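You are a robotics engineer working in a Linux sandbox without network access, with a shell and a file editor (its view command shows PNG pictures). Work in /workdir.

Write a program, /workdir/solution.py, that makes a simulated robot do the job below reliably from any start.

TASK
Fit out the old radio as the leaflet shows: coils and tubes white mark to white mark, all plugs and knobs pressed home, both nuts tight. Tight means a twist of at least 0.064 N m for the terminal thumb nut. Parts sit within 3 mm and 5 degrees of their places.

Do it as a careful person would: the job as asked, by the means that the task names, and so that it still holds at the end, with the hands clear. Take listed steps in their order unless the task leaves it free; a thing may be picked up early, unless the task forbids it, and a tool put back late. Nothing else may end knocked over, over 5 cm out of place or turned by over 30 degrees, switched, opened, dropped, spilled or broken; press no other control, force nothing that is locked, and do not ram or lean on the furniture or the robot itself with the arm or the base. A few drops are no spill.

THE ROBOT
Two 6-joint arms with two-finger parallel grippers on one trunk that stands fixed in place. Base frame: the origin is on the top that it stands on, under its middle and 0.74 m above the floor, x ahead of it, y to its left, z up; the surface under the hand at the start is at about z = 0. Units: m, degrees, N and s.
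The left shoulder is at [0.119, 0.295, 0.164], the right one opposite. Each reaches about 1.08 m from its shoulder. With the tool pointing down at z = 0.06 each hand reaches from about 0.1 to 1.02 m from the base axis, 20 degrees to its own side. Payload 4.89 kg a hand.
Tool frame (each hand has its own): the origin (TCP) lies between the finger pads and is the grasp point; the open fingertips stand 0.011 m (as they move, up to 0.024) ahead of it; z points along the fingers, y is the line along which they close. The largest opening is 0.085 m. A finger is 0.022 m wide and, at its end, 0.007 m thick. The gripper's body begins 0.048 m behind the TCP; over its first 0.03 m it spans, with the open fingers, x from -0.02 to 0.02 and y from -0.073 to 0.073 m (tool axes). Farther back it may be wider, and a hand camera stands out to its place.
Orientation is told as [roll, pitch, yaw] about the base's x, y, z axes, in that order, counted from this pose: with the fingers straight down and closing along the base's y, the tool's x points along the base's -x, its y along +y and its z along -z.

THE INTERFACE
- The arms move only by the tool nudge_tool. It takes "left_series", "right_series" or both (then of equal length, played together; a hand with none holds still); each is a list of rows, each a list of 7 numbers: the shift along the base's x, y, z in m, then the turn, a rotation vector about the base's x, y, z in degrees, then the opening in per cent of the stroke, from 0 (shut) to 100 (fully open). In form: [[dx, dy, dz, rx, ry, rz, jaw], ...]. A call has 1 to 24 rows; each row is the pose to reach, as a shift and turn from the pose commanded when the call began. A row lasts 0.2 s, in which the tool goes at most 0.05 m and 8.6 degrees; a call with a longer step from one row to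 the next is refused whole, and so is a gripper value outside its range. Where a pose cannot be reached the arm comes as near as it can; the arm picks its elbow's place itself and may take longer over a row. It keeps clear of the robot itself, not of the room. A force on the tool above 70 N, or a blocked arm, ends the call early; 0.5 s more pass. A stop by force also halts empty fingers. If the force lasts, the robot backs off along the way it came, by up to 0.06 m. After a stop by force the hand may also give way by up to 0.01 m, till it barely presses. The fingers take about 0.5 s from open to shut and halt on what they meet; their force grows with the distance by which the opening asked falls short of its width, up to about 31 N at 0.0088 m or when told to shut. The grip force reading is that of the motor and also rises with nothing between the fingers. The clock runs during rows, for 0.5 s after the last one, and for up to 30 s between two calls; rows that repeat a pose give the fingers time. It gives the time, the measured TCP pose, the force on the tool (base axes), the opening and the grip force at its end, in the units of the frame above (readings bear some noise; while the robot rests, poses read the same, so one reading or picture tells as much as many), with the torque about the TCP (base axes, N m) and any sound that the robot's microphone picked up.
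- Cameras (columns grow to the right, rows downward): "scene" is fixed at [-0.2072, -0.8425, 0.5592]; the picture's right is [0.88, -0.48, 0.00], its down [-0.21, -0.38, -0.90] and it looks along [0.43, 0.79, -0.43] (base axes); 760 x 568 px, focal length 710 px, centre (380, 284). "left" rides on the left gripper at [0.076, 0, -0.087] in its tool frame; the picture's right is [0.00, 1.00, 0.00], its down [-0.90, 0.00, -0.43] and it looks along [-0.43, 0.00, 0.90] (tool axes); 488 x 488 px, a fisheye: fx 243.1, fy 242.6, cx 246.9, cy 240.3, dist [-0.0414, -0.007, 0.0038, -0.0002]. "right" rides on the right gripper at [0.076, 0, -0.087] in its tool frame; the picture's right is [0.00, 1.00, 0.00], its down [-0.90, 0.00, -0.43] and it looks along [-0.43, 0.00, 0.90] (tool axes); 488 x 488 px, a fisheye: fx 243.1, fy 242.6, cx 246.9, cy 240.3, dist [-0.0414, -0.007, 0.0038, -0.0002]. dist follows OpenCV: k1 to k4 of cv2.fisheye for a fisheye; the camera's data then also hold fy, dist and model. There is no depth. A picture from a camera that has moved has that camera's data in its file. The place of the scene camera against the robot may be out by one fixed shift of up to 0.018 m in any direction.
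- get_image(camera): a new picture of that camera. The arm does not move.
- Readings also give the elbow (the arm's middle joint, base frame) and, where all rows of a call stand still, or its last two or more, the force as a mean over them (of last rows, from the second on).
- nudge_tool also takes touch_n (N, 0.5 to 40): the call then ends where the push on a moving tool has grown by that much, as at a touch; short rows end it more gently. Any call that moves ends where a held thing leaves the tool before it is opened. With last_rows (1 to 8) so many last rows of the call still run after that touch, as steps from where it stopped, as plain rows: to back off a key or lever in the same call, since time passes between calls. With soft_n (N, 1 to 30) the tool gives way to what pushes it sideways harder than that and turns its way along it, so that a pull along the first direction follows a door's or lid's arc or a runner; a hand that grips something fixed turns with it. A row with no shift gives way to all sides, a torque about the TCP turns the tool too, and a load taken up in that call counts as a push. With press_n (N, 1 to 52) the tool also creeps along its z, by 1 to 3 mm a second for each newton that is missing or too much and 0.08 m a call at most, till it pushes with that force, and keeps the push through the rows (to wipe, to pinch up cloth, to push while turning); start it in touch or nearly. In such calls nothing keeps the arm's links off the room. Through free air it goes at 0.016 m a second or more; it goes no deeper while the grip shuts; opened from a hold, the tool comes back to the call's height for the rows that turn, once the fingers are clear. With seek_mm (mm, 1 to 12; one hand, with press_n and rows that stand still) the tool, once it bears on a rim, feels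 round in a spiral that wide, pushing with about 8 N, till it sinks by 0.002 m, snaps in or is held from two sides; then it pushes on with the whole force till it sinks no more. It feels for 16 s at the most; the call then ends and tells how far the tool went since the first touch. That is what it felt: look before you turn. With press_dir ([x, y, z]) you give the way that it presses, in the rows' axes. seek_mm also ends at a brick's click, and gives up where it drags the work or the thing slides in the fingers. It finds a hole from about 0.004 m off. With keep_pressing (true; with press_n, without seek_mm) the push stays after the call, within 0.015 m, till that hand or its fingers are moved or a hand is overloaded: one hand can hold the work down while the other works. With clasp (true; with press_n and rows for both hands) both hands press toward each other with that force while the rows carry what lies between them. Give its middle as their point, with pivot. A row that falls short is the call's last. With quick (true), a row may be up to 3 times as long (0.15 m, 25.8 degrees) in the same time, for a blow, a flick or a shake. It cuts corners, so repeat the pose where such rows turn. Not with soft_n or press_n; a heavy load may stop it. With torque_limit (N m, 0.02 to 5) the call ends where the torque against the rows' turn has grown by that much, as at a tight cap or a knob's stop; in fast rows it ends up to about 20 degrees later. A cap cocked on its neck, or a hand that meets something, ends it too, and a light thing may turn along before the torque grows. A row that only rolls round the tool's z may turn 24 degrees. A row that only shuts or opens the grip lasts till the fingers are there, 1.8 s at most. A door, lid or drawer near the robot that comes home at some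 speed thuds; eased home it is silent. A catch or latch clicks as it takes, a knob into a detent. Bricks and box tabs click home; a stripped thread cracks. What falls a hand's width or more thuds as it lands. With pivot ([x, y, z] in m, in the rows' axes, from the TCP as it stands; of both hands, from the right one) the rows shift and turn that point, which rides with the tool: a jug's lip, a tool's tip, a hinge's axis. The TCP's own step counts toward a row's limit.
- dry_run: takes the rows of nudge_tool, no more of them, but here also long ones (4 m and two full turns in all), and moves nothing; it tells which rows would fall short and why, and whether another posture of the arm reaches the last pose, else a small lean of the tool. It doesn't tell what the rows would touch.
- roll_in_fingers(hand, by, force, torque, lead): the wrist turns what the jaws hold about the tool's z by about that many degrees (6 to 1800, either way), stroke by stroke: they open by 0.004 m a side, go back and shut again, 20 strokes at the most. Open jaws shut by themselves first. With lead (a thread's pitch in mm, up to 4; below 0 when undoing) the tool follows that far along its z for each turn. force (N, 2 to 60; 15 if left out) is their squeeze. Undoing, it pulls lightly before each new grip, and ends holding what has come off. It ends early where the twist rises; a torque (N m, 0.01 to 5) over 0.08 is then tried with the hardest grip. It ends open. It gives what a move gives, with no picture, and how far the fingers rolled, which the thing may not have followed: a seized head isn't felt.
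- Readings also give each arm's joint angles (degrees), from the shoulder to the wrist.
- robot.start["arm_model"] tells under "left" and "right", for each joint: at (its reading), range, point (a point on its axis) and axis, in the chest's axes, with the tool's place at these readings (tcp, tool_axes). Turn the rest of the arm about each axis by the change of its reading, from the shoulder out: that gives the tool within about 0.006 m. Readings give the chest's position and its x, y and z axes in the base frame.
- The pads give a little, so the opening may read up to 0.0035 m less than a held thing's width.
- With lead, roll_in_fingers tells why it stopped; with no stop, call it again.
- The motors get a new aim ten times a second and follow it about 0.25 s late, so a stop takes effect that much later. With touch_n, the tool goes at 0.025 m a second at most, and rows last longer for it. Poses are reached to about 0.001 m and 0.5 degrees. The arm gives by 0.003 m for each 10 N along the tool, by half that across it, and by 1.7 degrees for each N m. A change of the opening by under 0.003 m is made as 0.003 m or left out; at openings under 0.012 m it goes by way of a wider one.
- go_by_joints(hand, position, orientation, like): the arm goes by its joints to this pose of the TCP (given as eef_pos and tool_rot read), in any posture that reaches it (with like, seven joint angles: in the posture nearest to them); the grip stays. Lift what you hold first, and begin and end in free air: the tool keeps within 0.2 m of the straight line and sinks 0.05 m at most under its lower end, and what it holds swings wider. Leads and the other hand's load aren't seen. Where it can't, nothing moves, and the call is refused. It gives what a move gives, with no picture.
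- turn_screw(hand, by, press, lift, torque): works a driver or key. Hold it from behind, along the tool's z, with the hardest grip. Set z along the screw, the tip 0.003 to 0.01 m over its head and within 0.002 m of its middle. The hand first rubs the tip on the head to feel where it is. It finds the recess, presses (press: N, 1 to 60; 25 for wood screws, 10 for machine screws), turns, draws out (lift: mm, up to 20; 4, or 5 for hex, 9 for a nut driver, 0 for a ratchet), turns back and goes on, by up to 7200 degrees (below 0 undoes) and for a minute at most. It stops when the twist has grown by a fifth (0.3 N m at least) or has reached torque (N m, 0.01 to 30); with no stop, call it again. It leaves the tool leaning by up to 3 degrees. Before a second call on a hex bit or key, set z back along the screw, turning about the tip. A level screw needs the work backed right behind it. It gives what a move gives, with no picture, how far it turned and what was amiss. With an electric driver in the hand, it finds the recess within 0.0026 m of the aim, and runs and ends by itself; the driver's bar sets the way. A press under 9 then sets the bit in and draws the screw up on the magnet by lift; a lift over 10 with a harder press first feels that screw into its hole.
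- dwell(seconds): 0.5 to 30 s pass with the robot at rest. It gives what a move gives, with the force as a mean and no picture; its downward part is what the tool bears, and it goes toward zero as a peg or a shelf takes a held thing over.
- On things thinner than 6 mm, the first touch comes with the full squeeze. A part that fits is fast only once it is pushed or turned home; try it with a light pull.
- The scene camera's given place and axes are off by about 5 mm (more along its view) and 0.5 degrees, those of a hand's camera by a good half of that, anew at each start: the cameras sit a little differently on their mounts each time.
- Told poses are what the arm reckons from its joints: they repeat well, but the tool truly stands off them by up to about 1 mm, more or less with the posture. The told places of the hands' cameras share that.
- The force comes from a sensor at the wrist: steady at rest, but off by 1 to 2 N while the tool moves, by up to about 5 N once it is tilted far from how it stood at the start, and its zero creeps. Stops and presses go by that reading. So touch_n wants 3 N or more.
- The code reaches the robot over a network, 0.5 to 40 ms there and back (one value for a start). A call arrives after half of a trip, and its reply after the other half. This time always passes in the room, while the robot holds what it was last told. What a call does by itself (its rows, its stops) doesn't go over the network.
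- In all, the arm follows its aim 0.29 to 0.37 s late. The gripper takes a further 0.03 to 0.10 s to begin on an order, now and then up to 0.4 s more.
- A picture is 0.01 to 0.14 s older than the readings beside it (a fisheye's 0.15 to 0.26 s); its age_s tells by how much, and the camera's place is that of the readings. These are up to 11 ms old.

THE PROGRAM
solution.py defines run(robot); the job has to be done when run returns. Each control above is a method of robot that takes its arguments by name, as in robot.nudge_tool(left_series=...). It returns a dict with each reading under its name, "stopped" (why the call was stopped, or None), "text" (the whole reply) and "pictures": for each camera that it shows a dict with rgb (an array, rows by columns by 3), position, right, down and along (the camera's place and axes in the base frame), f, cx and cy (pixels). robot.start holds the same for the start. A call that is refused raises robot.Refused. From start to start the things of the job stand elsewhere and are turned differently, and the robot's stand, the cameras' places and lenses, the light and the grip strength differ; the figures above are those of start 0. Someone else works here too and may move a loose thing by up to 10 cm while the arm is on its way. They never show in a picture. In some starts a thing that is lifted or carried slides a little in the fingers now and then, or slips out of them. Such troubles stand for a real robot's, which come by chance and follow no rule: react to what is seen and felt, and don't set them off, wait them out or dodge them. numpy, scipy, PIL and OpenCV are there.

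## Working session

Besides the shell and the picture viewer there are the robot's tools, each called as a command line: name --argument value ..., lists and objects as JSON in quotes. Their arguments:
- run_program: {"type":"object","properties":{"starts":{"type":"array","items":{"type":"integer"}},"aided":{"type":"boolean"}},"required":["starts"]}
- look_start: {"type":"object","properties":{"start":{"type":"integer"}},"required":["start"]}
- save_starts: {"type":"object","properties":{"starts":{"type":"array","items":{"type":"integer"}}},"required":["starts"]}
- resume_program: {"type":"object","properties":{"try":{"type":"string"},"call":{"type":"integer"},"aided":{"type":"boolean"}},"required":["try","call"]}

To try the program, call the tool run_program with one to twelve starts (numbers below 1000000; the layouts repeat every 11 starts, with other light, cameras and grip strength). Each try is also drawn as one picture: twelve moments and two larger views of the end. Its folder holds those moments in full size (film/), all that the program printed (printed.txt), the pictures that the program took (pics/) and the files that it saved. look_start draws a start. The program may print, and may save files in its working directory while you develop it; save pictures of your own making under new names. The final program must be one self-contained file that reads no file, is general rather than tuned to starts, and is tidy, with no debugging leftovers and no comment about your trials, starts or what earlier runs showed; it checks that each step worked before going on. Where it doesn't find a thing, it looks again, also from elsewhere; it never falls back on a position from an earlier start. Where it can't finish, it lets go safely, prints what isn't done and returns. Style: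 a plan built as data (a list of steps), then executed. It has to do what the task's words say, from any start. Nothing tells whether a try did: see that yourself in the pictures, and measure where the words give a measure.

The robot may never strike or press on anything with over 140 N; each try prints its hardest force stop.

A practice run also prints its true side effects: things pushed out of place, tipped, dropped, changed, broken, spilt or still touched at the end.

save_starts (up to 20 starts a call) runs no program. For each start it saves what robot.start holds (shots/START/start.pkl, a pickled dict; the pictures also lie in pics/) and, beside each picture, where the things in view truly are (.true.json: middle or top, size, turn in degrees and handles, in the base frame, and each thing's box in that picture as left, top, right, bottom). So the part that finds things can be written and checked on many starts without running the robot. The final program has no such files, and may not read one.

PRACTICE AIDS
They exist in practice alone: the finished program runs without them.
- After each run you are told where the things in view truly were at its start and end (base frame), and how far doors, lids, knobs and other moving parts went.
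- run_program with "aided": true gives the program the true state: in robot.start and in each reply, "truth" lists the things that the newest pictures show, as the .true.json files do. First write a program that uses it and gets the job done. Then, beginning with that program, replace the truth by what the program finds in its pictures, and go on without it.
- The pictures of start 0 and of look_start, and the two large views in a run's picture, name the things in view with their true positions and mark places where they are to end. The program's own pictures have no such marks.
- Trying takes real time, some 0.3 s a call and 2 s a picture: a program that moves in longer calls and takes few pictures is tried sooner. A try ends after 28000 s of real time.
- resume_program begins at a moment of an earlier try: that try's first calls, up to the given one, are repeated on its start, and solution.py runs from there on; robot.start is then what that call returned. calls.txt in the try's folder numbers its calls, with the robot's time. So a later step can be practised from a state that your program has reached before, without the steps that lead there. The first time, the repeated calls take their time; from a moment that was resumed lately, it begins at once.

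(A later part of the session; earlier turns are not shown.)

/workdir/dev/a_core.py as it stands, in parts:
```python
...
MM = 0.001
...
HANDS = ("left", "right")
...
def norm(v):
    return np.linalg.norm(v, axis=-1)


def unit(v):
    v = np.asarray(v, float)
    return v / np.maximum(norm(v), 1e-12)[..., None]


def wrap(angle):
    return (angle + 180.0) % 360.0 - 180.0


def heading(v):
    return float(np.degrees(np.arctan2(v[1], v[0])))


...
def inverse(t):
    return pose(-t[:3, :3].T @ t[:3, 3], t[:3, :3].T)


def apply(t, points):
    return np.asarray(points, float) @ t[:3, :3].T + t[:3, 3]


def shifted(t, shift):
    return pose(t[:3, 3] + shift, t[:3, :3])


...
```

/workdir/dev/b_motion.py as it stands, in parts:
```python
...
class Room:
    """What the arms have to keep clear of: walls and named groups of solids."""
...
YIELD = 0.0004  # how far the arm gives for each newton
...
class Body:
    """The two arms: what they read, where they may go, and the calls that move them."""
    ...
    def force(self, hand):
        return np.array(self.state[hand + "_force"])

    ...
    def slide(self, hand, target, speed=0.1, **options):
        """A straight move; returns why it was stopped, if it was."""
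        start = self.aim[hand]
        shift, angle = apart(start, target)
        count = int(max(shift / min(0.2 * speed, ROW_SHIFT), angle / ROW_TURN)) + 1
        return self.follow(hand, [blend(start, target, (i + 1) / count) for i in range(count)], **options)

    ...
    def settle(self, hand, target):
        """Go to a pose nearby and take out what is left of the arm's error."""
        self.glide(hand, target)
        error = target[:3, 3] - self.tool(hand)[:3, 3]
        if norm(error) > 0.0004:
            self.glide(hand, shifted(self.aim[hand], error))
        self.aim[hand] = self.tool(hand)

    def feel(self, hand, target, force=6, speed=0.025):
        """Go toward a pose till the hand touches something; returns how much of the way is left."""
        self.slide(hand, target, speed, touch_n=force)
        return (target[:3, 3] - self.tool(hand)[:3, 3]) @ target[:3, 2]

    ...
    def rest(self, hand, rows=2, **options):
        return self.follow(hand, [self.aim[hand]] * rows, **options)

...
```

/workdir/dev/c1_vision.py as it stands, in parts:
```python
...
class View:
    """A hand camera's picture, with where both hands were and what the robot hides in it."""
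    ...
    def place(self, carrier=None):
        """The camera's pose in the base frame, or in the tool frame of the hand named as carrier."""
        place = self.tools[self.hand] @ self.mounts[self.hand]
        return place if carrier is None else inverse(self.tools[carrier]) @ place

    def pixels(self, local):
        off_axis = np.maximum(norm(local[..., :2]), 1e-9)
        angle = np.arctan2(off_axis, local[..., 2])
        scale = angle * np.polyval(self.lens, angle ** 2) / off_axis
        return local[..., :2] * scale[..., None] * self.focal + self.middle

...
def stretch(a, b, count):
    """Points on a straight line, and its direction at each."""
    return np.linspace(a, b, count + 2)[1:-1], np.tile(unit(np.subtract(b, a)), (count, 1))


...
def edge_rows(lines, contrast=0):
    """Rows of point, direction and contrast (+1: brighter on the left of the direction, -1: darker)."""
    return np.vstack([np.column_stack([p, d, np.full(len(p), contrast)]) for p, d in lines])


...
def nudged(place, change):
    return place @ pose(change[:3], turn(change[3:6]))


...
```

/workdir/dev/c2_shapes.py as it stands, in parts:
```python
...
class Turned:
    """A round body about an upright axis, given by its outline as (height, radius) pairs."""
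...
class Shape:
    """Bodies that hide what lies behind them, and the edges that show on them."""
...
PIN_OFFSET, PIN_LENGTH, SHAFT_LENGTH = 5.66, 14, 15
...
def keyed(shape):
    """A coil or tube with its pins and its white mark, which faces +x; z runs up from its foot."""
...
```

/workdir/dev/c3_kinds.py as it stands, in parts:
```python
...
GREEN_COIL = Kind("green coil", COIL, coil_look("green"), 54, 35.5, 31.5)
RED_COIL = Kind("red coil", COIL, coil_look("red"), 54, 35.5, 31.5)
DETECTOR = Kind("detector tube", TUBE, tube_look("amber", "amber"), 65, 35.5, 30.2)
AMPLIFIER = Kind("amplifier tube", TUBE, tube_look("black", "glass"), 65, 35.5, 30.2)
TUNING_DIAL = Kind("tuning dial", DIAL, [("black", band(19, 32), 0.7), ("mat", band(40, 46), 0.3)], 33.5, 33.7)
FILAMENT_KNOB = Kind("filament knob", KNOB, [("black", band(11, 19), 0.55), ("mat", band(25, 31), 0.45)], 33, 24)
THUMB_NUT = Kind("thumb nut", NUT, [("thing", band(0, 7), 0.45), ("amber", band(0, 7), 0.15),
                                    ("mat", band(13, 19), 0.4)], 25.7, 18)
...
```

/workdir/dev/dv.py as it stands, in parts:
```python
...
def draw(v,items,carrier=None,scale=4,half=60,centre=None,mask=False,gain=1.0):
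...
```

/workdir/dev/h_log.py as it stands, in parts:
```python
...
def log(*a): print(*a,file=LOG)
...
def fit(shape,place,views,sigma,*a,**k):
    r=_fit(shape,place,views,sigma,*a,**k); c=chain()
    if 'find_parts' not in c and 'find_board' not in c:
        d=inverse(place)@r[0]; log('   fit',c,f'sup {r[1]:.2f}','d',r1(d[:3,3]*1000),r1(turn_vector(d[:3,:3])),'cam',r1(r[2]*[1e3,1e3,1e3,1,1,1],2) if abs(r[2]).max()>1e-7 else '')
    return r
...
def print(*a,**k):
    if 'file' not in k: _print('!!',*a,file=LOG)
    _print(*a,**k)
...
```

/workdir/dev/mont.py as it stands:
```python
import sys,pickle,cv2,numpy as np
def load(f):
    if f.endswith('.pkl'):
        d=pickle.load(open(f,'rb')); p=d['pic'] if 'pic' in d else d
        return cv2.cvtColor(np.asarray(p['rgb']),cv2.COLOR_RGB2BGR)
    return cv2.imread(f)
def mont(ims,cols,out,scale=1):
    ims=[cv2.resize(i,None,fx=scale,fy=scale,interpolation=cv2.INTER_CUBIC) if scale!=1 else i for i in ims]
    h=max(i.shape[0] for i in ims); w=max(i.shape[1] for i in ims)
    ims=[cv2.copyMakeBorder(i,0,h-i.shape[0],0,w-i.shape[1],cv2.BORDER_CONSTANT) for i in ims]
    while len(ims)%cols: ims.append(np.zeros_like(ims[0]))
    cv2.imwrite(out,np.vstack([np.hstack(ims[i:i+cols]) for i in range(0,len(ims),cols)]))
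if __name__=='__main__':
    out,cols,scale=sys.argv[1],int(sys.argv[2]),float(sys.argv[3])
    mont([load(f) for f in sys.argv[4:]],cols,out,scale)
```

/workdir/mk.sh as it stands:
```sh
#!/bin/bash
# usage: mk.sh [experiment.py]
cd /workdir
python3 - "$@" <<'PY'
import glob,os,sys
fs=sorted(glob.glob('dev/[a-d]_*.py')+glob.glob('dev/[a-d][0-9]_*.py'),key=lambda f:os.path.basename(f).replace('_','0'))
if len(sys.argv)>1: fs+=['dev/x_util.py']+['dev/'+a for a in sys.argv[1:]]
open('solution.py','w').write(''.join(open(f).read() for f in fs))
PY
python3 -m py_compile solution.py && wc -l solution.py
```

```bash
cd /workdir; grep -n -B14 'it is not home' runs/012_start29/log.txt | cut -c1-520 | head -30; echo; grep -n -B14 'it is not home' runs/012_start30/log.txt | cut -c1-520 | head -30
```

```text
228-   fit fit.refit_radio sup 0.73 d [0.1, -0.2, 0.1] [-0.0, -0.0, -0.0] cam 
229-   home tool [261.3, -110.3, 107.6]
230-195 fit.push.settle.glide l t=252.4 [261.3, -110.1, 125.6] [1.1, -0.8, -82.3] F [-0.8, -1.1, 0.5] g 35.3 24.3    
231-196 fit.push.feel l t=254.1 [261.6, -110.5, 119.6] [0.7, -0.7, -82.3] F [0.1, -0.6, -0.2] g 35.3 24.3 {'touch_n': 5} STOP stopped in row 6 (left hand): the force on the tool changed by as much as was asked; the commanded pose now li  
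232-197 fit.push.press.rest l t=262.2 [262.9, -114.1, 111.0] [3.0, -0.2, -84.3] F [-0.6, 0.0, 0.3] g 35.3 24.8 {'press_n': 26, 'press_dir': [0, 0, -1], 'seek_mm': 3} STOP stopped in row 8 (left hand): it sank and bears again, or is held from two sides; the commanded pose is now th  the left tool went since the first touch: [0.0015, -0.0034, -0.0085]
233-198 fit.push.press l t=263.0 [263.0, -114.1, 111.0] [2.9, -0.2, -84.3] F [-0.9, 0.9, -0.2] g 35.3 25.0    
234-199 fit.push.let_go.grip.rest l t=264.5 [263.0, -114.2, 111.0] [2.9, -0.2, -84.3] F [-1.1, 0.2, -0.1] g 45.6 0.0    
235-200 fit.push.glide l t=265.9 [262.8, -114.3, 177.0] [3.0, -0.2, -84.3] F [-0.6, -0.7, -0.3] g 45.6 0.1    
236-201 fit.push.press_top.glide l t=266.8 [261.0, -111.1, 186.8] [0.1, -0.2, -84.2] F [-0.9, -0.6, -0.4] g 45.6 0.0    
237-202 fit.push.press_top.grip.rest l t=268.2 [261.2, -111.1, 186.4] [0.0, -0.1, -84.2] F [-0.6, -0.3, -0.3] g 0.0 20.4    
238-203 fit.push.press_top.feel l t=271.1 [261.4, -111.2, 161.0] [0.0, -0.1, -84.2] F [-0.6, -0.4, -0.3] g 0.0 20.0 {'touch_n': 5} STOP stopped in row 12 (left hand): the force on the tool changed by as much as was asked; the commanded pose now l  
239-204 fit.push.press_top.press.rest l t=273.4 [263.3, -112.8, 160.4] [0.5, -0.6, -84.3] F [-1.2, -0.2, 32.7] g 0.0 14.3 {'press_n': 34, 'press_dir': [0, 0, -1]}   
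240-205 fit.push.press_top.press l t=274.2 [261.7, -111.6, 160.5] [0.0, 0.0, -84.2] F [-0.2, -0.7, 5.0] g 0.0 19.9    
241-206 fit.push.press_top.glide l t=275.2 [261.1, -110.5, 184.3] [0.0, 0.1, -84.2] F [-0.9, -0.3, -0.6] g 0.0 20.6    
242:!! detector tube in socket 4: it is not home

332-   home tool [228.2, 10.0, 105.7]
333-281 fit.push.settle.glide r t=385.7 [228.6, 10.2, 123.8] [-0.2, -1.2, -16.5] F [-0.2, 0.8, 0.9] g 35.1 31.2    
334-282 fit.push.settle.glide r t=386.5 [228.6, 10.1, 123.8] [-0.3, -1.2, -16.5] F [-0.6, 0.6, 1.0] g 35.1 31.8    
335-283 fit.push.feel r t=388.3 [228.0, 9.8, 118.1] [-0.3, -1.2, -16.5] F [-0.1, -0.7, 2.3] g 35.1 32.0 {'touch_n': 5} STOP stopped in row 6 (right hand): the force on the tool changed by as much as was asked; the commanded pose now l  
336-284 fit.push.press.rest r t=395.5 [232.4, 10.9, 110.5] [-1.3, 0.7, -15.2] F [-0.2, 0.2, 0.5] g 35.1 31.3 {'press_n': 26, 'press_dir': [0, 0, -1], 'seek_mm': 3} STOP stopped in row 8 (right hand): it sank and bears again, or is held from two sides; the commanded pose is now t  the right tool went since the first touch: [0.0042, 0.001, -0.0076]
337-285 fit.push.press r t=396.4 [232.4, 10.9, 110.5] [-1.3, 0.7, -15.2] F [-0.6, -0.4, -0.3] g 35.1 32.0    
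338-286 fit.push.let_go.grip.rest r t=397.6 [232.4, 10.9, 110.5] [-1.3, 0.7, -15.2] F [0.0, 0.1, -0.1] g 45.5 0.1    
339-287 fit.push.glide r t=399.1 [232.4, 11.1, 176.3] [-1.2, 0.7, -15.2] F [-0.2, 0.8, 0.0] g 45.5 0.1    
340-288 fit.push.press_top.glide r t=399.9 [229.5, 9.2, 185.2] [-0.3, 0.1, -15.2] F [0.3, -0.1, -0.6] g 45.5 0.0    
341-289 fit.push.press_top.grip.rest r t=401.8 [229.5, 9.2, 185.2] [-0.3, 0.1, -15.2] F [-0.1, -0.3, -0.8] g 0.0 25.0    
342-290 fit.push.press_top.feel r t=404.5 [229.8, 10.0, 160.8] [-0.3, 0.1, -15.2] F [0.7, 0.4, 0.6] g 0.0 25.1 {'touch_n': 5} STOP stopped in row 11 (right hand): the force on the tool changed by as much as was asked; the commanded pose now   
343-291 fit.push.press_top.press.rest r t=406.8 [231.5, 11.9, 160.1] [0.5, -0.3, -15.3] F [-0.8, -0.8, 35.1] g 0.0 22.1 {'press_n': 34, 'press_dir': [0, 0, -1]}   
344-292 fit.push.press_top.press r t=407.6 [229.4, 9.7, 160.3] [-0.2, 0.1, -15.2] F [-0.8, 0.1, 3.7] g 0.0 24.8    
345-293 fit.push.press_top.glide r t=408.7 [230.0, 9.1, 184.7] [-0.1, 0.0, -15.3] F [0.2, -0.5, -1.2] g 0.0 25.1    
346:!! amplifier tube in socket 2: it is not home
```

```bash
cd /workdir; cat dev/t_plug2.py; cat dev/t_small.py; ls runs/011_start0; cut -c1-260 runs/011_start0/printed.txt | head -60
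```

```text
from t_plug import *
obs=[]
for h in HANDS: addsix(P,S,'m'+h,0.4,0.05)
cam=lambda P,v: v.place()@six(P,'m'+v.hand)
def best(sh,T0,vs,sig,carrier=None):
    return max((fit(sh,spun(T0,r),vs,sig,carrier=carrier)[:2] for r in (-15,0,15)),key=lambda r:r[1])[0]
for tag,kind in (('red','coil'),('det','tube')):
    L=lambda n: loadview(f'/workdir/runs/006_start6/{tag}_{n}.pkl',m)
    T=pickle.load(open(f'in_{tag}.pkl','rb')); addsix(P,S,tag+'B',1,1)
    vs=[L(n) for n in ('spin0','spin1','spin2','spin3','heldB')]; B=other(vs[0].hand); A=vs[0].hand
    for v in vs: obs.append((v,lambda P,v=v,T=T,B=B,tag=tag:inverse(cam(P,v))@v.tools[B]@T@six(P,tag+'B'),kind))
    vs=[L(n) for n in ('heldA','preA','preB')]; addsix(P,S,tag+'A',1,1)
    T=best(build(P,kind),vs[0].D['part'],vs,[0.002,0.002,0.003,3,3,8],A); d=inverse(vs[0].D['part'])@T; print(tag,'inA',d[:3,3]*1000,d[:2,2]*57.3,heading(d[:3,0]))
    for v in vs: obs.append((v,lambda P,v=v,T=T,A=A,tag=tag:inverse(cam(P,v))@v.tools[A]@T@six(P,tag+'A'),kind))
    vs=[L('hover')]; T0=vs[0].D['part']
    vs+=[loadview(f,m) for f in sorted(glob.glob('/workdir/runs/005_start6/r*.pkl'))]
    vs=[v for v in vs if v.sees(apply(inverse(v.place()),apply(T0,[(0,0,0.03)]))).all() and norm(v.place()[:3,3]-T0[:3,3])<0.24 and v.place()[2,3]>0.14]
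    T=best(build(P,kind),T0,vs,[0.003,0.003,0.003,5,5,8]); addsix(P,S,tag+'T',1,1); print(tag,'table',len(vs),T[:3,3]*1000,np.degrees(np.arcsin(T[2,2])),np.degrees(np.arcsin(T[2,0])),heading(T[:3,2]),heading(T0[:3,2]))
    for v in vs: obs.append((v,lambda P,v=v,T=T,tag=tag:inverse(cam(P,v))@T@six(P,tag+'T'),kind))
P=refine(build,P,S,obs,m,reaches=(3,2,2,1.5))
ims=[draw(v,[(build(P,k),v.place()@fn(P))],scale=3,half=65) for v,fn,k in obs if 'spin' not in v.name and 'rad' not in v.name and 'preA' not in v.name]
mont(ims,5,'/workdir/pics/m1.png')
from refine import *
import json
PR=pickle.load(open('/workdir/dev/Pradio.pkl','rb')); m={h:CAMERA_MOUNT@six(PR,h) for h in HANDS}
tr=json.load(open('/workdir/shots/6/pics/000_right.true.json'))['things']
def build(P,tag):
    g=type('g',(),P)
    if tag=='dial': b=Turned([(0,g.dR),(g.dh,g.dR),(g.dz,g.dr),(g.dt,g.dr)],spacing=3.3); r=[b.ring(g.dh,g.dR,40),b.ring(g.dt,g.dr,28)]
    if tag=='knob': b=Turned([(0,g.kR),(g.kh,g.kR),(g.kz,g.kr),(g.kt,g.kr)],spacing=3.3); r=[b.ring(g.kh,g.kR,40),b.ring(g.kt,g.kr,28)]
    if tag=='nut': b=Turned([(0,g.nR),(g.nt,g.nR)],spacing=2.5); r=[b.ring(0,g.nR,20),b.ring(g.nt,g.nR,20),b.ring(g.nt,g.nr,8)]
    return Shape([b],edge_rows(r))
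P=dict(dR=35,dh=2,dz=10,dr=17,dt=25,kR=21,kh=2,kz=8,kr=11.5,kt=25,nR=9,nt=11,nr=2.5); S={k:1.0 for k in P}
vs=[loadview(f,m) for f in sorted(glob.glob('/workdir/runs/005_start6/*.pkl'))]; obs=[]
for i,t in enumerate(tr):
    k={'tuning dial':'dial','filament knob':'knob','terminal thumb nut':'nut'}.get(t['name'])
    if not k: continue
    T0=pose((*t['centre'][:2],0)); addsix(P,S,f'o{i}',(1,1,0.01),0.01)
    for v in vs:
        if v.sees(apply(inverse(v.place()),apply(T0,[(0,0,0.01)]))).all() and norm(v.place()[:3,3]-T0[:3,3])<0.24: obs.append((v,lambda P,v=v,T0=T0,i=i:inverse(v.place())@T0@six(P,f'o{i}'),k))
P=refine(build,P,S,obs,m,reaches=(3,2,2,1.5))
ims=[]
for v,fn,k in sorted(obs,key=lambda o:norm(o[1](P)[:3,3]))[:12]:
    h=50 if k=='dial' else 33 if k=='knob' else 20
    ims.append(draw(v,[(build(P,k),v.place()@fn(P))],scale=200//h,half=h))
mont(ims,4,'/workdir/pics/m2.png')
calls.txt
dry.pkl
film
film.png
pics
printed.txt
solution.py
{'stopped': None, 'text': 'every row is in reach', 'every row is in reach': '', 'truth': [{'name': 'breadboard radio', 'centre': [0.221, -0.039, 0.033], 'size': [0.36, 0.176, 0.066], 'yaw': 79.0, 'tilt': 0, 'foot_top_z': [0.0, 0.066]}, {'name': 'green radio co
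192 147.15326952934265 34.9
```

```bash
cd /workdir; cat >> dev/x_util.py <<'EOF'
class Resumed:
    def __init__(s,robot):
        s.robot=robot; s.Refused=robot.Refused
        s.start={**pickle.load(open('/workdir/shots/0/start.pkl','rb')),**robot.start}
    def __getattr__(s,n): return getattr(s.robot,n)
def mm(b,h,tag,ref=(0,0,0)):
    s=b.state; print(tag,np.round((np.array(s[h+'_eef_pos']))*1000-ref,1),s[h+'_tool_rot'],'F',s[h+'_force'],'T',s[h+'_wrist_torque'],'g',round(s[h+'_finger_gap']*1000,1),s.get('heard') or '',(s['stopped'] or '')[27:90],flush=True)
EOF
cat > dev/e7.py <<'EOF'
def run(robot):
    b=Body(Resumed(robot),Room()); h='left'; b.jaw[h]=0
    home=np.array([261.3,-110.3,107.6]); T0=b.tool(h)
    tool=shifted(T0,-0.018*Z)
    for off,opt in (((0,0),{}),((0,0),{'soft_n':3}),((1.2,0),{}),((-1.2,0),{}),((0,1.2),{}),((0,-1.2),{}),((2.2,0),{}),((2.2,0),{'soft_n':3}),((0,2.2),{}),((0,2.2),{'soft_n':3})):
        t=shifted(tool,np.array([*off,0])*MM); print('---',off,opt)
        try:
            b.settle(h,shifted(t,0.018*Z)); b.feel(h,t,5,0.01); mm(b,h,'touch',home)
            free=b.force(h)[2]
            b.rest(h,8,press_n=24,press_dir=[0,0,-1],**opt); mm(b,h,'press',home)
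            p=b.tool(h); b.aim[h]=shifted(p,-Z*YIELD*max(b.force(h)[2]-free,0)); b.slide(h,p); b.aim[h]=b.tool(h); mm(b,h,'eased',home)
            b.slide(h,shifted(b.aim[h],0.025*Z),0.03); mm(b,h,'out',home)
        except Trouble as e: print(e)
EOF
./mk.sh e7.py
```

```text
1847 solution.py
```

resume_program --try "012_start29" --call 195

```text
start 29: the program ran to its end; ended at 334 s after 59 calls; force stops 0; side effects: br detector is still touched; picture: runs/013_start29/film.png
truly, at the start (base frame, m): breadboard radio middle [0.215, -0.075, 0.033], turned -100.0 degrees; green radio coil middle [0.536, 0.332, 0.017], turned 79.0 degrees; red radio coil middle [0.114, 0.19, 0.017], turned 55.0 degrees; detector tube middle [0.431, -0.005, 0.017], turned 154.0 degrees; amplifier tube middle [0.178, 0.35, 0.017], turned -37.0 degrees; amplifier tube middle [0.406, 0.11, 0.017], turned -123.0 degrees; amplifier tube middle [0.294, 0.366, 0.02], turned 37.0 degrees; tuning dial middle [0.197, -0.325, 0.013], turned 179.0 degrees; tuning dial middle [0.441, -0.242, 0.013], turned -48.0 degrees; filament knob middle [0.436, -0.116, 0.013], turned -96.0 degrees; terminal thumb nut middle [0.363, -0.338, 0.006], turned 149.0 degrees; terminal thumb nut middle [0.356, -0.463, 0.006], turned 60.0 degrees; leaflet middle [0.622, -0.04, 0.133], turned -90.0 degrees; tube holder middle [0.333, 0.255, 0.01], turned -90.0 degrees
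truly, at the end (base frame, m): breadboard radio middle [0.215, -0.075, 0.033], turned -100.0 degrees; green radio coil middle [0.29, 0.054, 0.068], turned -100.0 degrees; red radio coil middle [0.271, -0.056, 0.068], turned -100.0 degrees; detector tube middle [0.259, -0.104, 0.118], turned -97.0 degrees; amplifier tube middle [0.178, 0.35, 0.017], turned -37.0 degrees; amplifier tube middle [0.406, 0.11, 0.017], turned -123.0 degrees; amplifier tube middle [0.294, 0.366, 0.02], turned 37.0 degrees; tuning dial middle [0.197, -0.325, 0.013], turned 179.0 degrees; tuning dial middle [0.441, -0.242, 0.013], turned -48.0 degrees; filament knob middle [0.436, -0.116, 0.013], turned -96.0 degrees; terminal thumb nut middle [0.363, -0.338, 0.006], turned 149.0 degrees; terminal thumb nut middle [0.356, -0.463, 0.006], turned 60.0 degrees; leaflet middle [0.622, -0.04, 0.133], turned -90.0 degrees; tube holder middle [0.333, 0.255, 0.01], turned -90.0 degrees
T [0.1, -0.07, -0.01] g 35.3  
eased [ 0.2  1.5 12.2] [1.0, -0.9, -82.3] F [-0.6, -1.7, 1.7] T [0.03, -0.17, 0.0] g 35.3  
out [-0.   2.  36.4] [1.0, -0.7, -82.3] F [-0.7, -1.1, -0.6] T [0.16, -0.09, -0.02] g 35.3  
--- (0, -1.2) {}
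touch [ 0.6 -0.4 12.4] [0.9, -0.7, -82.3] F [-0.5, -0.1, 0.4] T [0.06, -0.05, -0.01] g 35.3  ): the force on the tool changed by as much as was asked; the c
press [ 0.4 -2.1 12. ] [1.2, -0.7, -82.4] F [-1.9, 1.4, 25.0] T [0.11, 0.01, -0.02] g 35.3  
eased [ 0.1 -1.5 12.1] [1.2, -0.6, -82.4] F [-0.2, -1.3, 2.4] T [-0.06, -0.16, 0.0] g 35.3  
out [-0.  -0.7 36.3] [1.1, -0.4, -82.4] F [-0.9, -0.4, -0.8] T [0.05, -0.14, -0.02] g 35.3  
--- (2.2, 0) {}
touch [ 2.5  0.5 12.2] [0.9, -0.9, -82.4] F [-0.6, -0.2, 0.3] T [0.0, -0.07, -0.02] g 35.3  ): the force on the tool changed by as much as was asked; the c
press [ 2.9 -0.8 12.2] [1.0, -1.2, -82.4] F [-2.6, 1.3, 25.4] T [0.11, -0.05, -0.02] g 35.3  
eased [ 2.5 -0.1 12.2] [1.0, -1.0, -82.4] F [-0.3, -1.1, 2.6] T [-0.06, -0.14, -0.01] g 35.3  
out [ 2.3  1.1 35.9] [0.9, -0.9, -82.4] F [-1.1, -0.9, -1.1] T [0.12, -0.15, -0.02] g 35.3  
--- (2.2, 0) {'soft_n': 3}
touch [ 1.9  0.5 12. ] [1.3, -0.9, -81.9] F [-1.1, -0.9, -0.2] T [0.08, -0.14, -0.01] g 35.3  ): the force on the tool changed by as much as was asked; the c
press [ 2.8 -1.2 11.9] [1.0, -0.9, -82.0] F [-2.1, -0.4, 24.3] T [-0.02, 0.09, -0.01] g 35.3  
eased [ 2.   0.5 11.7] [1.0, -0.4, -82.0] F [-1.0, -0.4, 2.0] T [0.1, -0.12, -0.02] g 35.3  
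out [ 1.6  0.7 36. ] [1.0, -0.4, -82.0] F [-0.7, -0.5, -1.3] T [0.06, -0.1, -0.02] g 35.3  
--- (0, 2.2) {}
touch [ 0.1  2.9 12.1] [0.8, -0.9, -82.5] F [-1.4, -0.8, 0.3] T [0.07, -0.22, -0.01] g 35.3  ): the force on the tool changed by as much as was asked; the c
press [ 1.1  0.8 11.4] [0.7, -1.2, -82.5] F [-2.8, -1.2, 24.1] T [0.13, 0.09, -0.01] g 34.7  
eased [ 0.7  2.  11. ] [0.8, -1.2, -82.5] F [-0.6, -2.6, 3.6] T [-0.1, -0.12, -0.01] g 34.7  
out [ 0.5  2.8 34.8] [0.8, -0.8, -82.5] F [-1.5, -0.6, -1.0] T [0.09, -0.22, -0.02] g 34.7  
--- (0, 2.2) {'soft_n': 3}
touch [ 0.2  3.4 11.5] [1.2, -0.5, -82.0] F [-1.0, -0.5, 0.4] T [0.09, -0.14, 0.0] g 34.7  ): the force on the tool changed by as much as was asked; the c
press [ 0.8  1.4 10.8] [1.2, -0.8, -82.0] F [-2.9, -1.2, 25.0] T [0.09, 0.01, 0.0] g 34.7  
eased [ 0.3  3.  10.9] [1.2, -0.6, -82.0] F [-0.9, -1.5, 2.3] T [0.0, -0.13, 0.0] g 34.7  
out [ 0.2  3.6 34.5] [1.2, -0.5, -82.0] F [-0.8, -0.9, -0.4] T [0.12, -0.11, -0.01] g 34.7
```

```bash
cd /workdir; cut -c1-140 runs/013_start29/printed.txt | head -28; grep -n -B45 'it is not home' runs/012_start29/log.txt | grep -E 'fit |hold' | cut -c1-220
```

```text
--- (0, 0) {}
touch [-0.3  0.3 12.1] [1.0, -0.8, -82.3] F [-0.9, 0.0, 0.1] T [-0.07, -0.01, -0.04] g 35.3  ): the force on the tool changed by as much as 
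press [ 1.2 -1.7  5.8] [1.2, -1.2, -82.8] F [-1.5, 0.2, 21.3] T [0.01, -0.11, -0.28] g 35.3  
eased [ 0.6 -0.6  5.9] [1.4, -1.2, -82.8] F [0.1, -2.0, 2.2] T [-0.17, -0.34, -0.29] g 35.3  
out [-0.   0.5 29.4] [1.0, -0.8, -82.3] F [-1.1, -0.3, -0.9] T [0.05, -0.15, -0.02] g 35.3  
--- (0, 0) {'soft_n': 3}
touch [ 0.1 -0.2 13.2] [0.6, -0.6, -81.8] F [-0.8, -0.2, -0.7] T [0.01, -0.12, -0.02] g 35.3  ): the force on the tool changed by as much as
press [ 0.6 -2.6 12.7] [1.1, -0.9, -81.8] F [-2.8, -2.4, 24.4] T [0.13, -0.15, 0.0] g 35.3  
eased [ 0.1 -1.1 12.8] [1.1, -0.7, -81.8] F [0.2, -2.3, 2.5] T [-0.08, -0.32, -0.02] g 35.3  
out [ 0.1 -0.2 36.8] [0.9, -0.4, -81.8] F [-0.9, 0.2, -0.6] T [-0.02, -0.14, -0.03] g 35.3  
--- (1.2, 0) {}
touch [ 1.3  0.2 13.1] [0.9, -0.4, -82.3] F [-0.3, 0.1, -0.5] T [-0.01, -0.04, -0.01] g 35.3  ): the force on the tool changed by as much as
press [ 1.9 -0.9 12.6] [1.1, -0.9, -82.3] F [-1.5, 2.0, 22.0] T [-0.02, -0.03, -0.01] g 35.3  
eased [ 0.8  0.1 12.7] [1.1, -0.7, -82.3] F [-0.1, -0.9, 2.4] T [0.02, -0.25, 0.0] g 35.3  
out [ 0.8  0.3 36.4] [0.9, -0.5, -82.3] F [-0.4, 0.1, -1.3] T [-0.01, -0.06, -0.02] g 35.3  
--- (-1.2, 0) {}
touch [-1.6  0.4 12.9] [0.7, -1.1, -82.3] F [-0.4, -0.4, 0.0] T [-0.01, -0.13, -0.01] g 35.3  ): the force on the tool changed by as much as
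press [ 0.2 -0.9 12.7] [1.2, -1.2, -82.4] F [-1.8, 1.5, 22.3] T [0.02, -0.05, -0.02] g 35.3  
eased [ 0.1 -0.6 12.7] [1.2, -1.3, -82.4] F [0.2, -2.0, 3.3] T [-0.18, -0.22, -0.02] g 35.3  
out [-0.8  0.5 36.2] [1.0, -0.8, -82.4] F [-0.9, -0.2, -0.5] T [0.03, -0.13, -0.01] g 35.3  
--- (0, 1.2) {}
touch [-0.   1.1 12.6] [0.9, -0.7, -82.4] F [-0.9, -0.4, -0.6] T [0.01, -0.12, -0.01] g 35.3  ): the force on the tool changed by as much as
press [ 0.7  0.7 12.3] [1.0, -1.1, -82.4] F [-2.1, 0.6, 22.6] T [0.1, -0.07, -0.01] g 35.3  
eased [ 0.2  1.5 12.2] [1.0, -0.9, -82.3] F [-0.6, -1.7, 1.7] T [0.03, -0.17, 0.0] g 35.3  
out [-0.   2.  36.4] [1.0, -0.7, -82.3] F [-0.7, -1.1, -0.6] T [0.16, -0.09, -0.02] g 35.3  
--- (0, -1.2) {}
touch [ 0.6 -0.4 12.4] [0.9, -0.7, -82.3] F [-0.5, -0.1, 0.4] T [0.06, -0.05, -0.01] g 35.3  ): the force on the tool changed by as much as 
press [ 0.4 -2.1 12. ] [1.2, -0.7, -82.4] F [-1.9, 1.4, 25.0] T [0.11, 0.01, -0.02] g 35.3  
197-   hold left detector tube inspect [-0.1, -0.0, 65.4] axis [0.0, 0.0, -1.0] x 0.0
220-   fit inspect sup 0.67 d [0.1, 0.7, -1.0] [0.7, -0.7, 0.0] cam [0.18, 0.07, 0.23, -0.01, -0.01, 0.03]
221-   fit inspect sup 0.65 d [0.1, -0.1, -0.1] [-0.1, -0.0, -3.7] cam [-0.04, 0.02, 0.57, -0.0, 0.0, -0.01]
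222-   hold left detector tube fit [0.1, -0.8, 66.5] axis [-0.013, 0.012, -1.0] x -72.3
228-   fit fit.refit_radio sup 0.73 d [0.1, -0.2, 0.1] [-0.0, -0.0, -0.0] cam 
```

```bash
cd /workdir; cat > dev/e7.py <<'EOF'
def run(robot):
    b=Body(Resumed(robot),Room()); h='left'; b.jaw[h]=0
    home=np.array([261.3,-110.3,107.6]); T0=b.tool(h)
    t=shifted(T0,-0.018*Z)
    b.settle(h,shifted(t,0.018*Z)); b.feel(h,t,5,0.01); mm(b,h,'touch',home)
    for i in range(4):
        b.rest(h,10,press_n=24,press_dir=[0,0,-1],soft_n=2); mm(b,h,'press',home)
        b.aim[h]=b.tool(h)
        if 'snap' in b.heard: break
    print(b.state['text'][-600:])
EOF
./mk.sh e7.py
```

```text
1844 solution.py
```

resume_program --try "012_start29" --call 195

```text
start 29: the program ran to its end; ended at 258 s after 3 calls; force stops 0; side effects: br detector is still touched; picture: runs/014_start29/film.png
truly, at the start (base frame, m): breadboard radio middle [0.215, -0.075, 0.033], turned -100.0 degrees; green radio coil middle [0.536, 0.332, 0.017], turned 79.0 degrees; red radio coil middle [0.114, 0.19, 0.017], turned 55.0 degrees; detector tube middle [0.431, -0.005, 0.017], turned 154.0 degrees; amplifier tube middle [0.178, 0.35, 0.017], turned -37.0 degrees; amplifier tube middle [0.406, 0.11, 0.017], turned -123.0 degrees; amplifier tube middle [0.294, 0.366, 0.02], turned 37.0 degrees; tuning dial middle [0.197, -0.325, 0.013], turned 179.0 degrees; tuning dial middle [0.441, -0.242, 0.013], turned -48.0 degrees; filament knob middle [0.436, -0.116, 0.013], turned -96.0 degrees; terminal thumb nut middle [0.363, -0.338, 0.006], turned 149.0 degrees; terminal thumb nut middle [0.356, -0.463, 0.006], turned 60.0 degrees; leaflet middle [0.622, -0.04, 0.133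], turned -90.0 degrees; tube holder middle [0.333, 0.255, 0.01], turned -90.0 degrees
truly, at the end (base frame, m): breadboard radio middle [0.215, -0.075, 0.033], turned -100.0 degrees; green radio coil middle [0.29, 0.054, 0.068], turned -100.0 degrees; red radio coil middle [0.271, -0.056, 0.068], turned -100.0 degrees; detector tube middle [0.261, -0.112, 0.081], turned -99.0 degrees; amplifier tube middle [0.178, 0.35, 0.017], turned -37.0 degrees; amplifier tube middle [0.406, 0.11, 0.017], turned -123.0 degrees; amplifier tube middle [0.294, 0.366, 0.02], turned 37.0 degrees; tuning dial middle [0.197, -0.325, 0.013], turned 179.0 degrees; tuning dial middle [0.441, -0.242, 0.013], turned -48.0 degrees; filament knob middle [0.436, -0.116, 0.013], turned -96.0 degrees; terminal thumb nut middle [0.363, -0.338, 0.006], turned 149.0 degrees; terminal thumb nut middle [0.356, -0.463, 0.006], turned 60.0 degrees; leaflet middle [0.622, -0.04, 0.133], turned -90.0 degrees; tube holder middle [0.333, 0.255, 0.01], turned -90.0 degrees
touch [-0.3  0.3 12.1] [1.0, -0.8, -82.3] F [-0.9, 0.0, 0.1] T [-0.07, -0.01, -0.04] g 35.3  ): the force on the tool changed by as much as was asked; the c
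press [-0.  -0.8  0.2] [1.5, -1.0, -83.5] F [0.5, -0.6, 11.5] T [-0.11, -0.22, -0.2] g 35.3 snap 
[56.0, 17.0, 0.0, 107.8, 126.4, 90.9, -27.6]
left_elbow: [0.124, 0.313, 0.571]
right_eef_pos: [0.3723, -0.2293, 0.3892]
right_tool_rot: [0.1, -0.1, 86.2]
right_force: [-0.1, 0.5, -0.3]
right_mean force: [-0.09, 0.76, -0.36]
right_wrist_torque: [-0.05, -0.01, 0.02]
right_finger_gap: 0.0851
right_grip_force: 0.1
right_joint angles: [9.9, -20.0, 0.0, 100.0, 79.9, 89.9, -76.4]
right_elbow: [-0.084, -0.4378, 0.5629]
left joints allow a turn about the tool's z of: [140.0, -200.0]
chest position: [0.0, -0.0001, 0.1638]
chest axes: [[1.0, 0.0, 0.0001], [0.0, 1.0, 0.0], [-0.0001, 0.0, 1.0]]
heard: snap
```

```bash
cd /workdir/dev; cat >> dv.py <<'EOF'
KINDS={k.name:k for k in (GREEN_COIL,RED_COIL,DETECTOR,AMPLIFIER,TUNING_DIAL,FILAMENT_KNOB,THUMB_NUT)}
TRUE={'green coil':'green radio coil','red coil':'red radio coil','thumb nut':'terminal thumb nut'}
def lv(f):
    D=pickle.load(open(f,'rb')); D['pic']['rgb']=cv2.imdecode(D['pic']['rgb'],1)
    balls=np.vstack([np.concatenate(ARMS[h].balls(D['joints'][h],D['gap'][h]),1)[0] for h in HANDS])
    v=View(D['pic'],D['hand'],D['tool'],balls,D['mounts']); v.D=D; v.name=os.path.basename(f)[:-4]; return v
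def tags(run,pat):
    return [f'/workdir/runs/{run}/v/{int(l.split()[0]):04d}.pkl' for l in open(f'/workdir/runs/{run}/log.txt') if ' IMG ' in l and pat in l.split()[1]]
EOF
cat > t9.py <<'EOF'
from dv import *
for d in sorted(glob.glob(f'/workdir/runs/{sys.argv[1]}_*')):
    run=os.path.basename(d); out=[]
    for f in tags(run,'fit.look'):
        D=pickle.load(open(f,'rb')); h,k,g,st=D['hold']; kind=KINDS[k]
        if not kind.base: continue
        P=D['tool'][h]@g; mid=apply(P,Z*(kind.length-0.014)/2)
        ts=[t for t in D['truth'] if t['name']==TRUE.get(k,k)]; R=[t for t in D['truth'] if t['name']=='breadboard radio']
        t=min(ts,key=lambda t:norm(np.array(t['centre'])-mid))
        out.append(f"{k[:3]} {wrap(t['yaw']-90-heading(P[:3,0])):+.1f} t{t['tilt']} {np.round((np.array(t['centre'])-mid)*1000,1).tolist()}")
    print(run[-2:],' | '.join(out))
EOF
python3 t9.py 012
```

```text
22 gre +0.3 t0 [0.1, 0.1, -0.2] | red +0.2 t0 [-0.4, -0.3, 0.5] | det +0.1 t0 [-0.5, -0.6, 0.7] | amp +0.9 t0 [-0.3, 0.4, 0.1] | amp +1.2 t1 [0.2, 0.4, 0.4] | amp +1.3 t1 [0.2, -0.2, 0.0]
23 gre +1.2 t0 [-0.1, -0.1, -0.6] | red +1.3 t0 [-0.2, 0.0, -0.1] | det +2.2 t0 [0.4, -0.2, 0.1] | amp +1.3 t1 [0.4, 0.5, -0.7] | amp +1.2 t0 [0.2, 0.5, -0.3] | amp +1.3 t0 [-0.1, 0.1, -0.0]
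24 gre +0.0 t0 [-0.1, 0.3, -0.8] | red -0.1 t0 [0.4, -0.0, -0.6] | det -0.7 t0 [-0.1, 0.1, 0.1] | amp +1.0 t0 [-1.0, -0.2, -1.3] | amp -0.1 t25 [-4.0, 8.4, 10.5] | amp -0.0 t25 [8.6, 1.2, 2.4] | amp +0.1 t31 [10.8, 0.8, 2.8]
25 gre +0.8 t0 [0.2, -0.2, 0.0] | red +1.6 t0 [0.3, -0.4, 0.2] | det -0.3 t0 [0.1, 0.2, 0.3] | amp +0.8 t0 [1.0, -0.5, -0.1] | amp +0.7 t0 [0.5, 0.3, -1.2] | amp +1.7 t0 [0.6, 0.6, -0.6]
26 gre +0.8 t0 [-0.9, 0.5, -0.3] | red +1.8 t0 [-0.7, 0.5, -0.3] | det +2.1 t0 [-0.0, 0.3, 1.3] | amp +3.1 t1 [-1.4, 0.4, 0.8] | amp +3.1 t1 [-0.4, -0.6, 0.5] | amp +2.9 t1 [-0.8, -0.2, 0.5]
27 gre +1.1 t0 [0.3, 0.5, -0.0] | red +0.3 t0 [-1.0, -0.1, 1.3] | det +2.4 t0 [0.6, 0.1, 0.2] | amp +2.2 t0 [0.5, 0.5, -0.5] | amp +2.9 t0 [0.2, 0.2, 0.0] | amp +2.0 t0 [0.4, 0.0, -0.4]
28 gre -1.4 t0 [0.0, 0.2, 0.0] | red -0.7 t0 [-0.2, -0.2, 0.2] | det -1.1 t0 [-0.5, -0.2, 0.5] | amp +0.0 t0 [0.2, 0.2, 0.0] | amp +0.3 t1 [0.7, -0.2, -0.4] | amp +0.8 t1 [0.5, -0.8, -0.5]
29 gre -0.2 t0 [-0.5, -0.5, -0.1] | red -0.5 t0 [-0.2, -0.7, 0.2] | det +3.0 t0 [-0.3, -0.4, 0.4]
30 gre +2.3 t4 [3.0, -0.9, -0.2] | red -0.5 t0 [-0.0, -0.1, -0.1] | det +0.4 t5 [-0.1, -0.1, 2.1] | det -0.5 t0 [-0.1, -0.0, 0.2] | amp -1.3 t0 [0.3, 0.3, 0.4] | amp -3.7 t28 [9.6, -0.9, 2.6] | amp -3.2 t30 [9.5, -1.5, 3.6] | amp -3.7 t31 [11.0, -0.8, 4.0] | amp -2.8 t31 [11.1, -1.5, 5.3] | amp -3.6 t31 [11.2, -2.0, 5.5] | amp -3.6 t32 [11.6, -1.7, 5.7] | amp -3.4 t33 [11.5, -1.8, 6.4]
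31 gre +2.1 t0 [-0.2, -0.5, 0.4] | red -0.6 t0 [0.0, -0.2, 0.6] | det +1.1 t0 [-0.2, -0.7, 1.0] | amp -0.7 t1 [-0.1, -0.7, -0.5] | amp +0.3 t1 [0.3, 0.1, 0.1] | amp +0.2 t0 [0.3, 0.3, 0.1]
32 
```

```bash
cd /workdir/dev; cat > t10.py <<'EOF'
from dv import *
def sets(run):
    out=[]; cur=[]
    for f in tags(run,''):
        tag=pickle.load(open(f,'rb'))['tag']
        if tag.startswith('inspect'): cur.append(f)
        elif tag.startswith('fit.look') and cur: out.append((cur[-6:],f)); cur=[]
    return out
if __name__=='__main__':
    ims=[]
    for run,i in (('012_start26',3),('012_start29',2),('012_start27',4)):
        fs,f=sets(run)[i]; D=pickle.load(open(f,'rb')); h,k,g,st=D['hold']; kind=KINDS[k]
        vs=[lv(x) for x in fs]
        g2,sup,ch=fit(keyed(kind.shape),g,vs,[0.001,0.001,0.001,1,1,5],(3,2,1.5,1.5),h,[0.0015]*3+[0.1]*3)
        for v in vs: v.mounts=dict(v.mounts); v.mounts[v.hand]=nudged(v.mounts[v.hand],ch)
        def facing(v): return unit((inverse(inverse(v.place(h))@g2)[:3,3])*(1,1,0))[0]
        print(run,sup,ch,[round(heading(inverse(inverse(v.place(h))@g2)[:3,3])) for v in vs],norm(inverse(inverse(vs[0].place(h))@g2)[:3,3]))
        for v in sorted(vs,key=facing)[-3:]:
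            c=v.pixels(apply(inverse(v.place(h))@g2,Z*0.005))
            ims.append(draw(v,[(keyed(kind.shape),g2)],h,scale=4,half=50,centre=c))
    mont(ims,3,'/workdir/pics/m1.png')
EOF
python3 t10.py
```

```text
012_start26 0.61117887930636 [ 0.0006  0.0002 -0.0005 -0.0237  0.0048  0.0059] [14, 74, 133, -167, -107, -46] 0.15033621197614688
012_start29 0.649264675095432 [-0.     -0.      0.0005 -0.0053  0.0029 -0.0067] [-172, 128, 68, 8, -53, -113] 0.15101144159562152
012_start27 0.6638771671066063 [-0.0007 -0.      0.0004 -0.0151 -0.0094  0.0027] [15, 74, 133, -167, -106, -46] 0.14960341261142932
```

View /workdir/pics/m1.png

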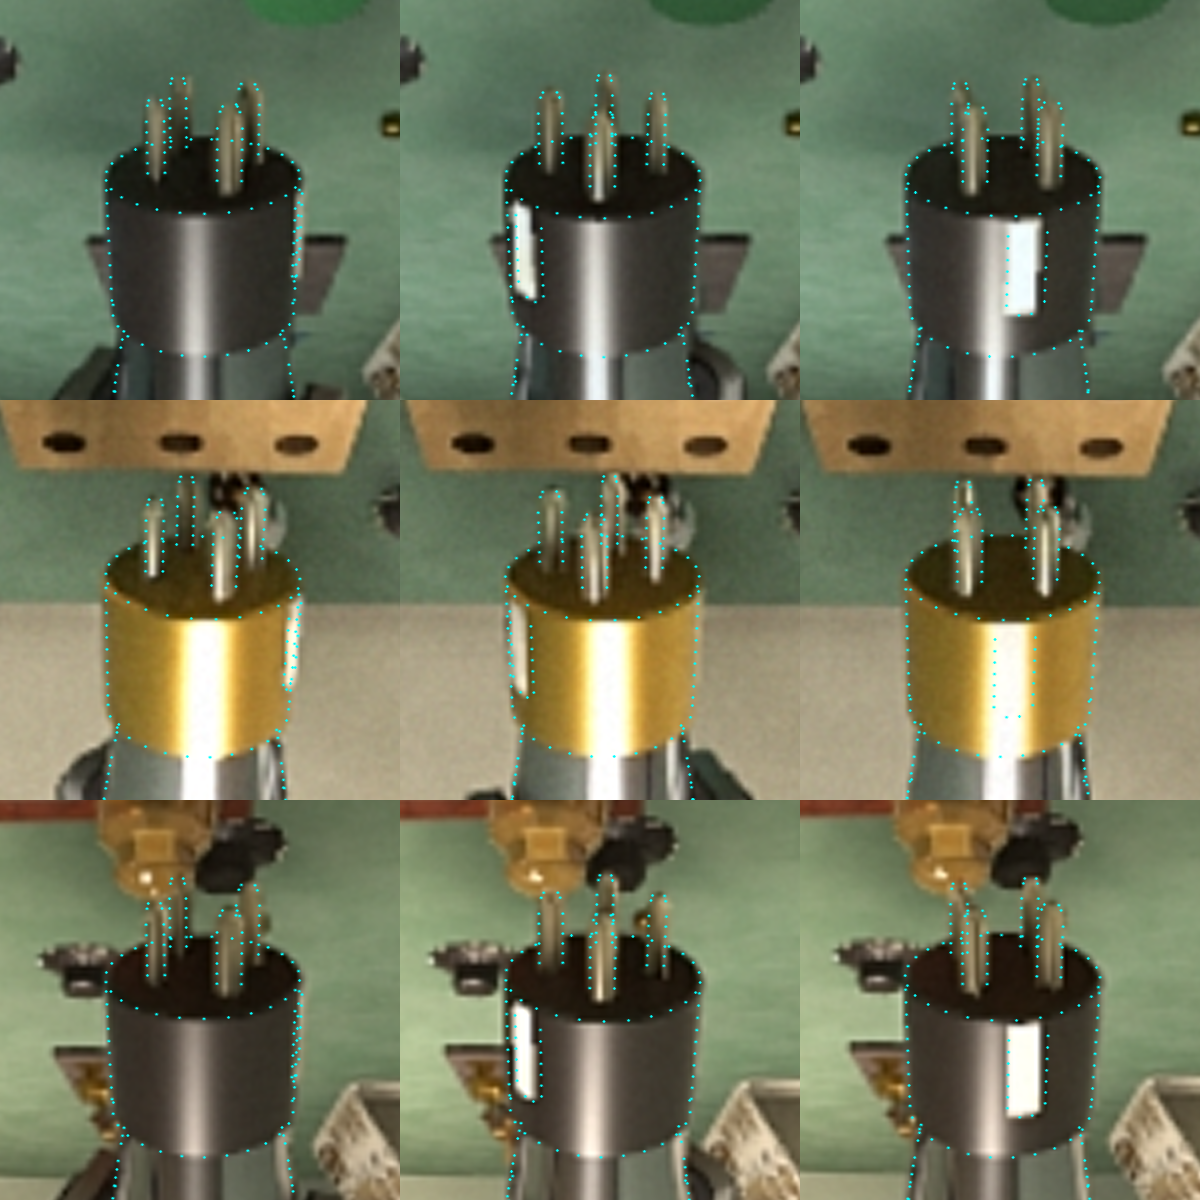

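```bash
cd /workdir/dev; cat > t11.py <<'EOF'
from t10 import *
data=[]
for d in sorted(glob.glob('/workdir/runs/012_*')):
    for fs,f in sets(os.path.basename(d)):
        D=pickle.load(open(f,'rb')); h,k,g,st=D['hold']; kind=KINDS[k]; P=D['tool'][h]@g; mid=apply(P,Z*(kind.length-0.014)/2)
        t=min([t for t in D['truth'] if t['name']==TRUE.get(k,k)],key=lambda t:norm(np.array(t['centre'])-mid))
        if t['tilt']>1: continue
        vs=[lv(x) for x in fs]
        data.append((d[-2:],kind,h,g,vs,D['tool'][h],t))
def keyed2(shape,hw,dout,pins_on=True,mark_on=True):
    pins = [Turned([(-PIN_LENGTH, 0.7), (2.5 - PIN_LENGTH, radius), (0, radius)],(u * PIN_OFFSET, v * PIN_OFFSET), 2)
            for (u, radius), v in itertools.product(((1, 1.8), (-1, 1.3)), (-1, 1))]
    out = shape.bodies[0].radii[0] / MM + dout
    corners = np.array([(out, y, z) for y, z in ((hw, 1), (hw, 16.4), (-hw, 16.4), (-hw, 1))]) * MM
    mark = [stretch(a, b, count) for a, b, count in zip(corners, corners[1:], (7, 2, 7))]
    return Shape(shape.bodies + pins*pins_on, shape.marks, *([edge_rows(mark, 1)]*mark_on))
for hw,do,p,m in ((2.9,0.2,1,1),(2.6,0.2,1,1),(2.4,0.2,1,1),(2.2,0.2,1,1),(2.4,0,1,1),(2.4,0.4,1,1),(2.4,0.2,1,0),(2.4,0.2,0,1)):
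    E={}; S=[]
    for run,kind,h,g,vs,T,t in data:
        g2,sup,ch=fit(keyed2(kind.shape,hw,do,p,m),g,vs,[0.001,0.001,0.001,1,1,5],(3,2,1.5,1.5),h,[0.0015]*3+[0.1]*3)
        E.setdefault(kind.name[:3],[]).append(wrap(t['yaw']-90-heading((T@g2)[:3,0]))); S.append(sup)
    print(hw,do,p,m,f'sup {np.mean(S):.3f}',' '.join(f'{k} {np.mean(e):+.2f}±{np.std(e):.2f} max{np.abs(e).max():.1f}' for k,e in E.items()),flush=True)
EOF
time python3 t11.py
```

```text
2.9 0.2 1 1 sup 0.634 gre +0.52±1.06 max2.5 red +0.22±1.00 max1.9 det +0.76±1.52 max3.3 amp +1.20±1.21 max3.4
2.6 0.2 1 1 sup 0.637 gre +0.40±0.70 max1.6 red +0.26±0.55 max1.3 det +0.61±1.38 max3.2 amp +1.14±1.02 max3.1
2.4 0.2 1 1 sup 0.637 gre +0.41±0.72 max1.5 red +0.28±0.52 max1.3 det +0.67±1.37 max3.2 amp +1.01±0.91 max2.9
2.2 0.2 1 1 sup 0.635 gre +0.51±0.90 max1.7 red +0.30±0.70 max1.7 det +0.79±1.38 max3.3 amp +0.96±0.98 max3.4
2.4 0 1 1 sup 0.636 gre +0.41±0.85 max1.7 red +0.26±0.52 max1.3 det +0.90±1.30 max3.4 amp +1.19±1.05 max3.3
2.4 0.4 1 1 sup 0.636 gre +0.44±0.63 max1.4 red +0.39±0.70 max1.7 det +0.58±1.32 max3.2 amp +0.86±0.78 max2.5
2.4 0.2 1 0 sup 0.638 gre +0.72±1.21 max2.7 red +0.48±1.15 max2.7 det +1.04±1.46 max3.4 amp +1.43±1.34 max3.8
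2.4 0.2 0 1 sup 0.664 gre +0.35±0.47 max1.1 red +0.24±0.55 max1.3 det +0.66±1.35 max3.2 amp +0.21±0.78 max2.2
real	0m30.535s
user	0m29.591s
sys	0m1.092s
```

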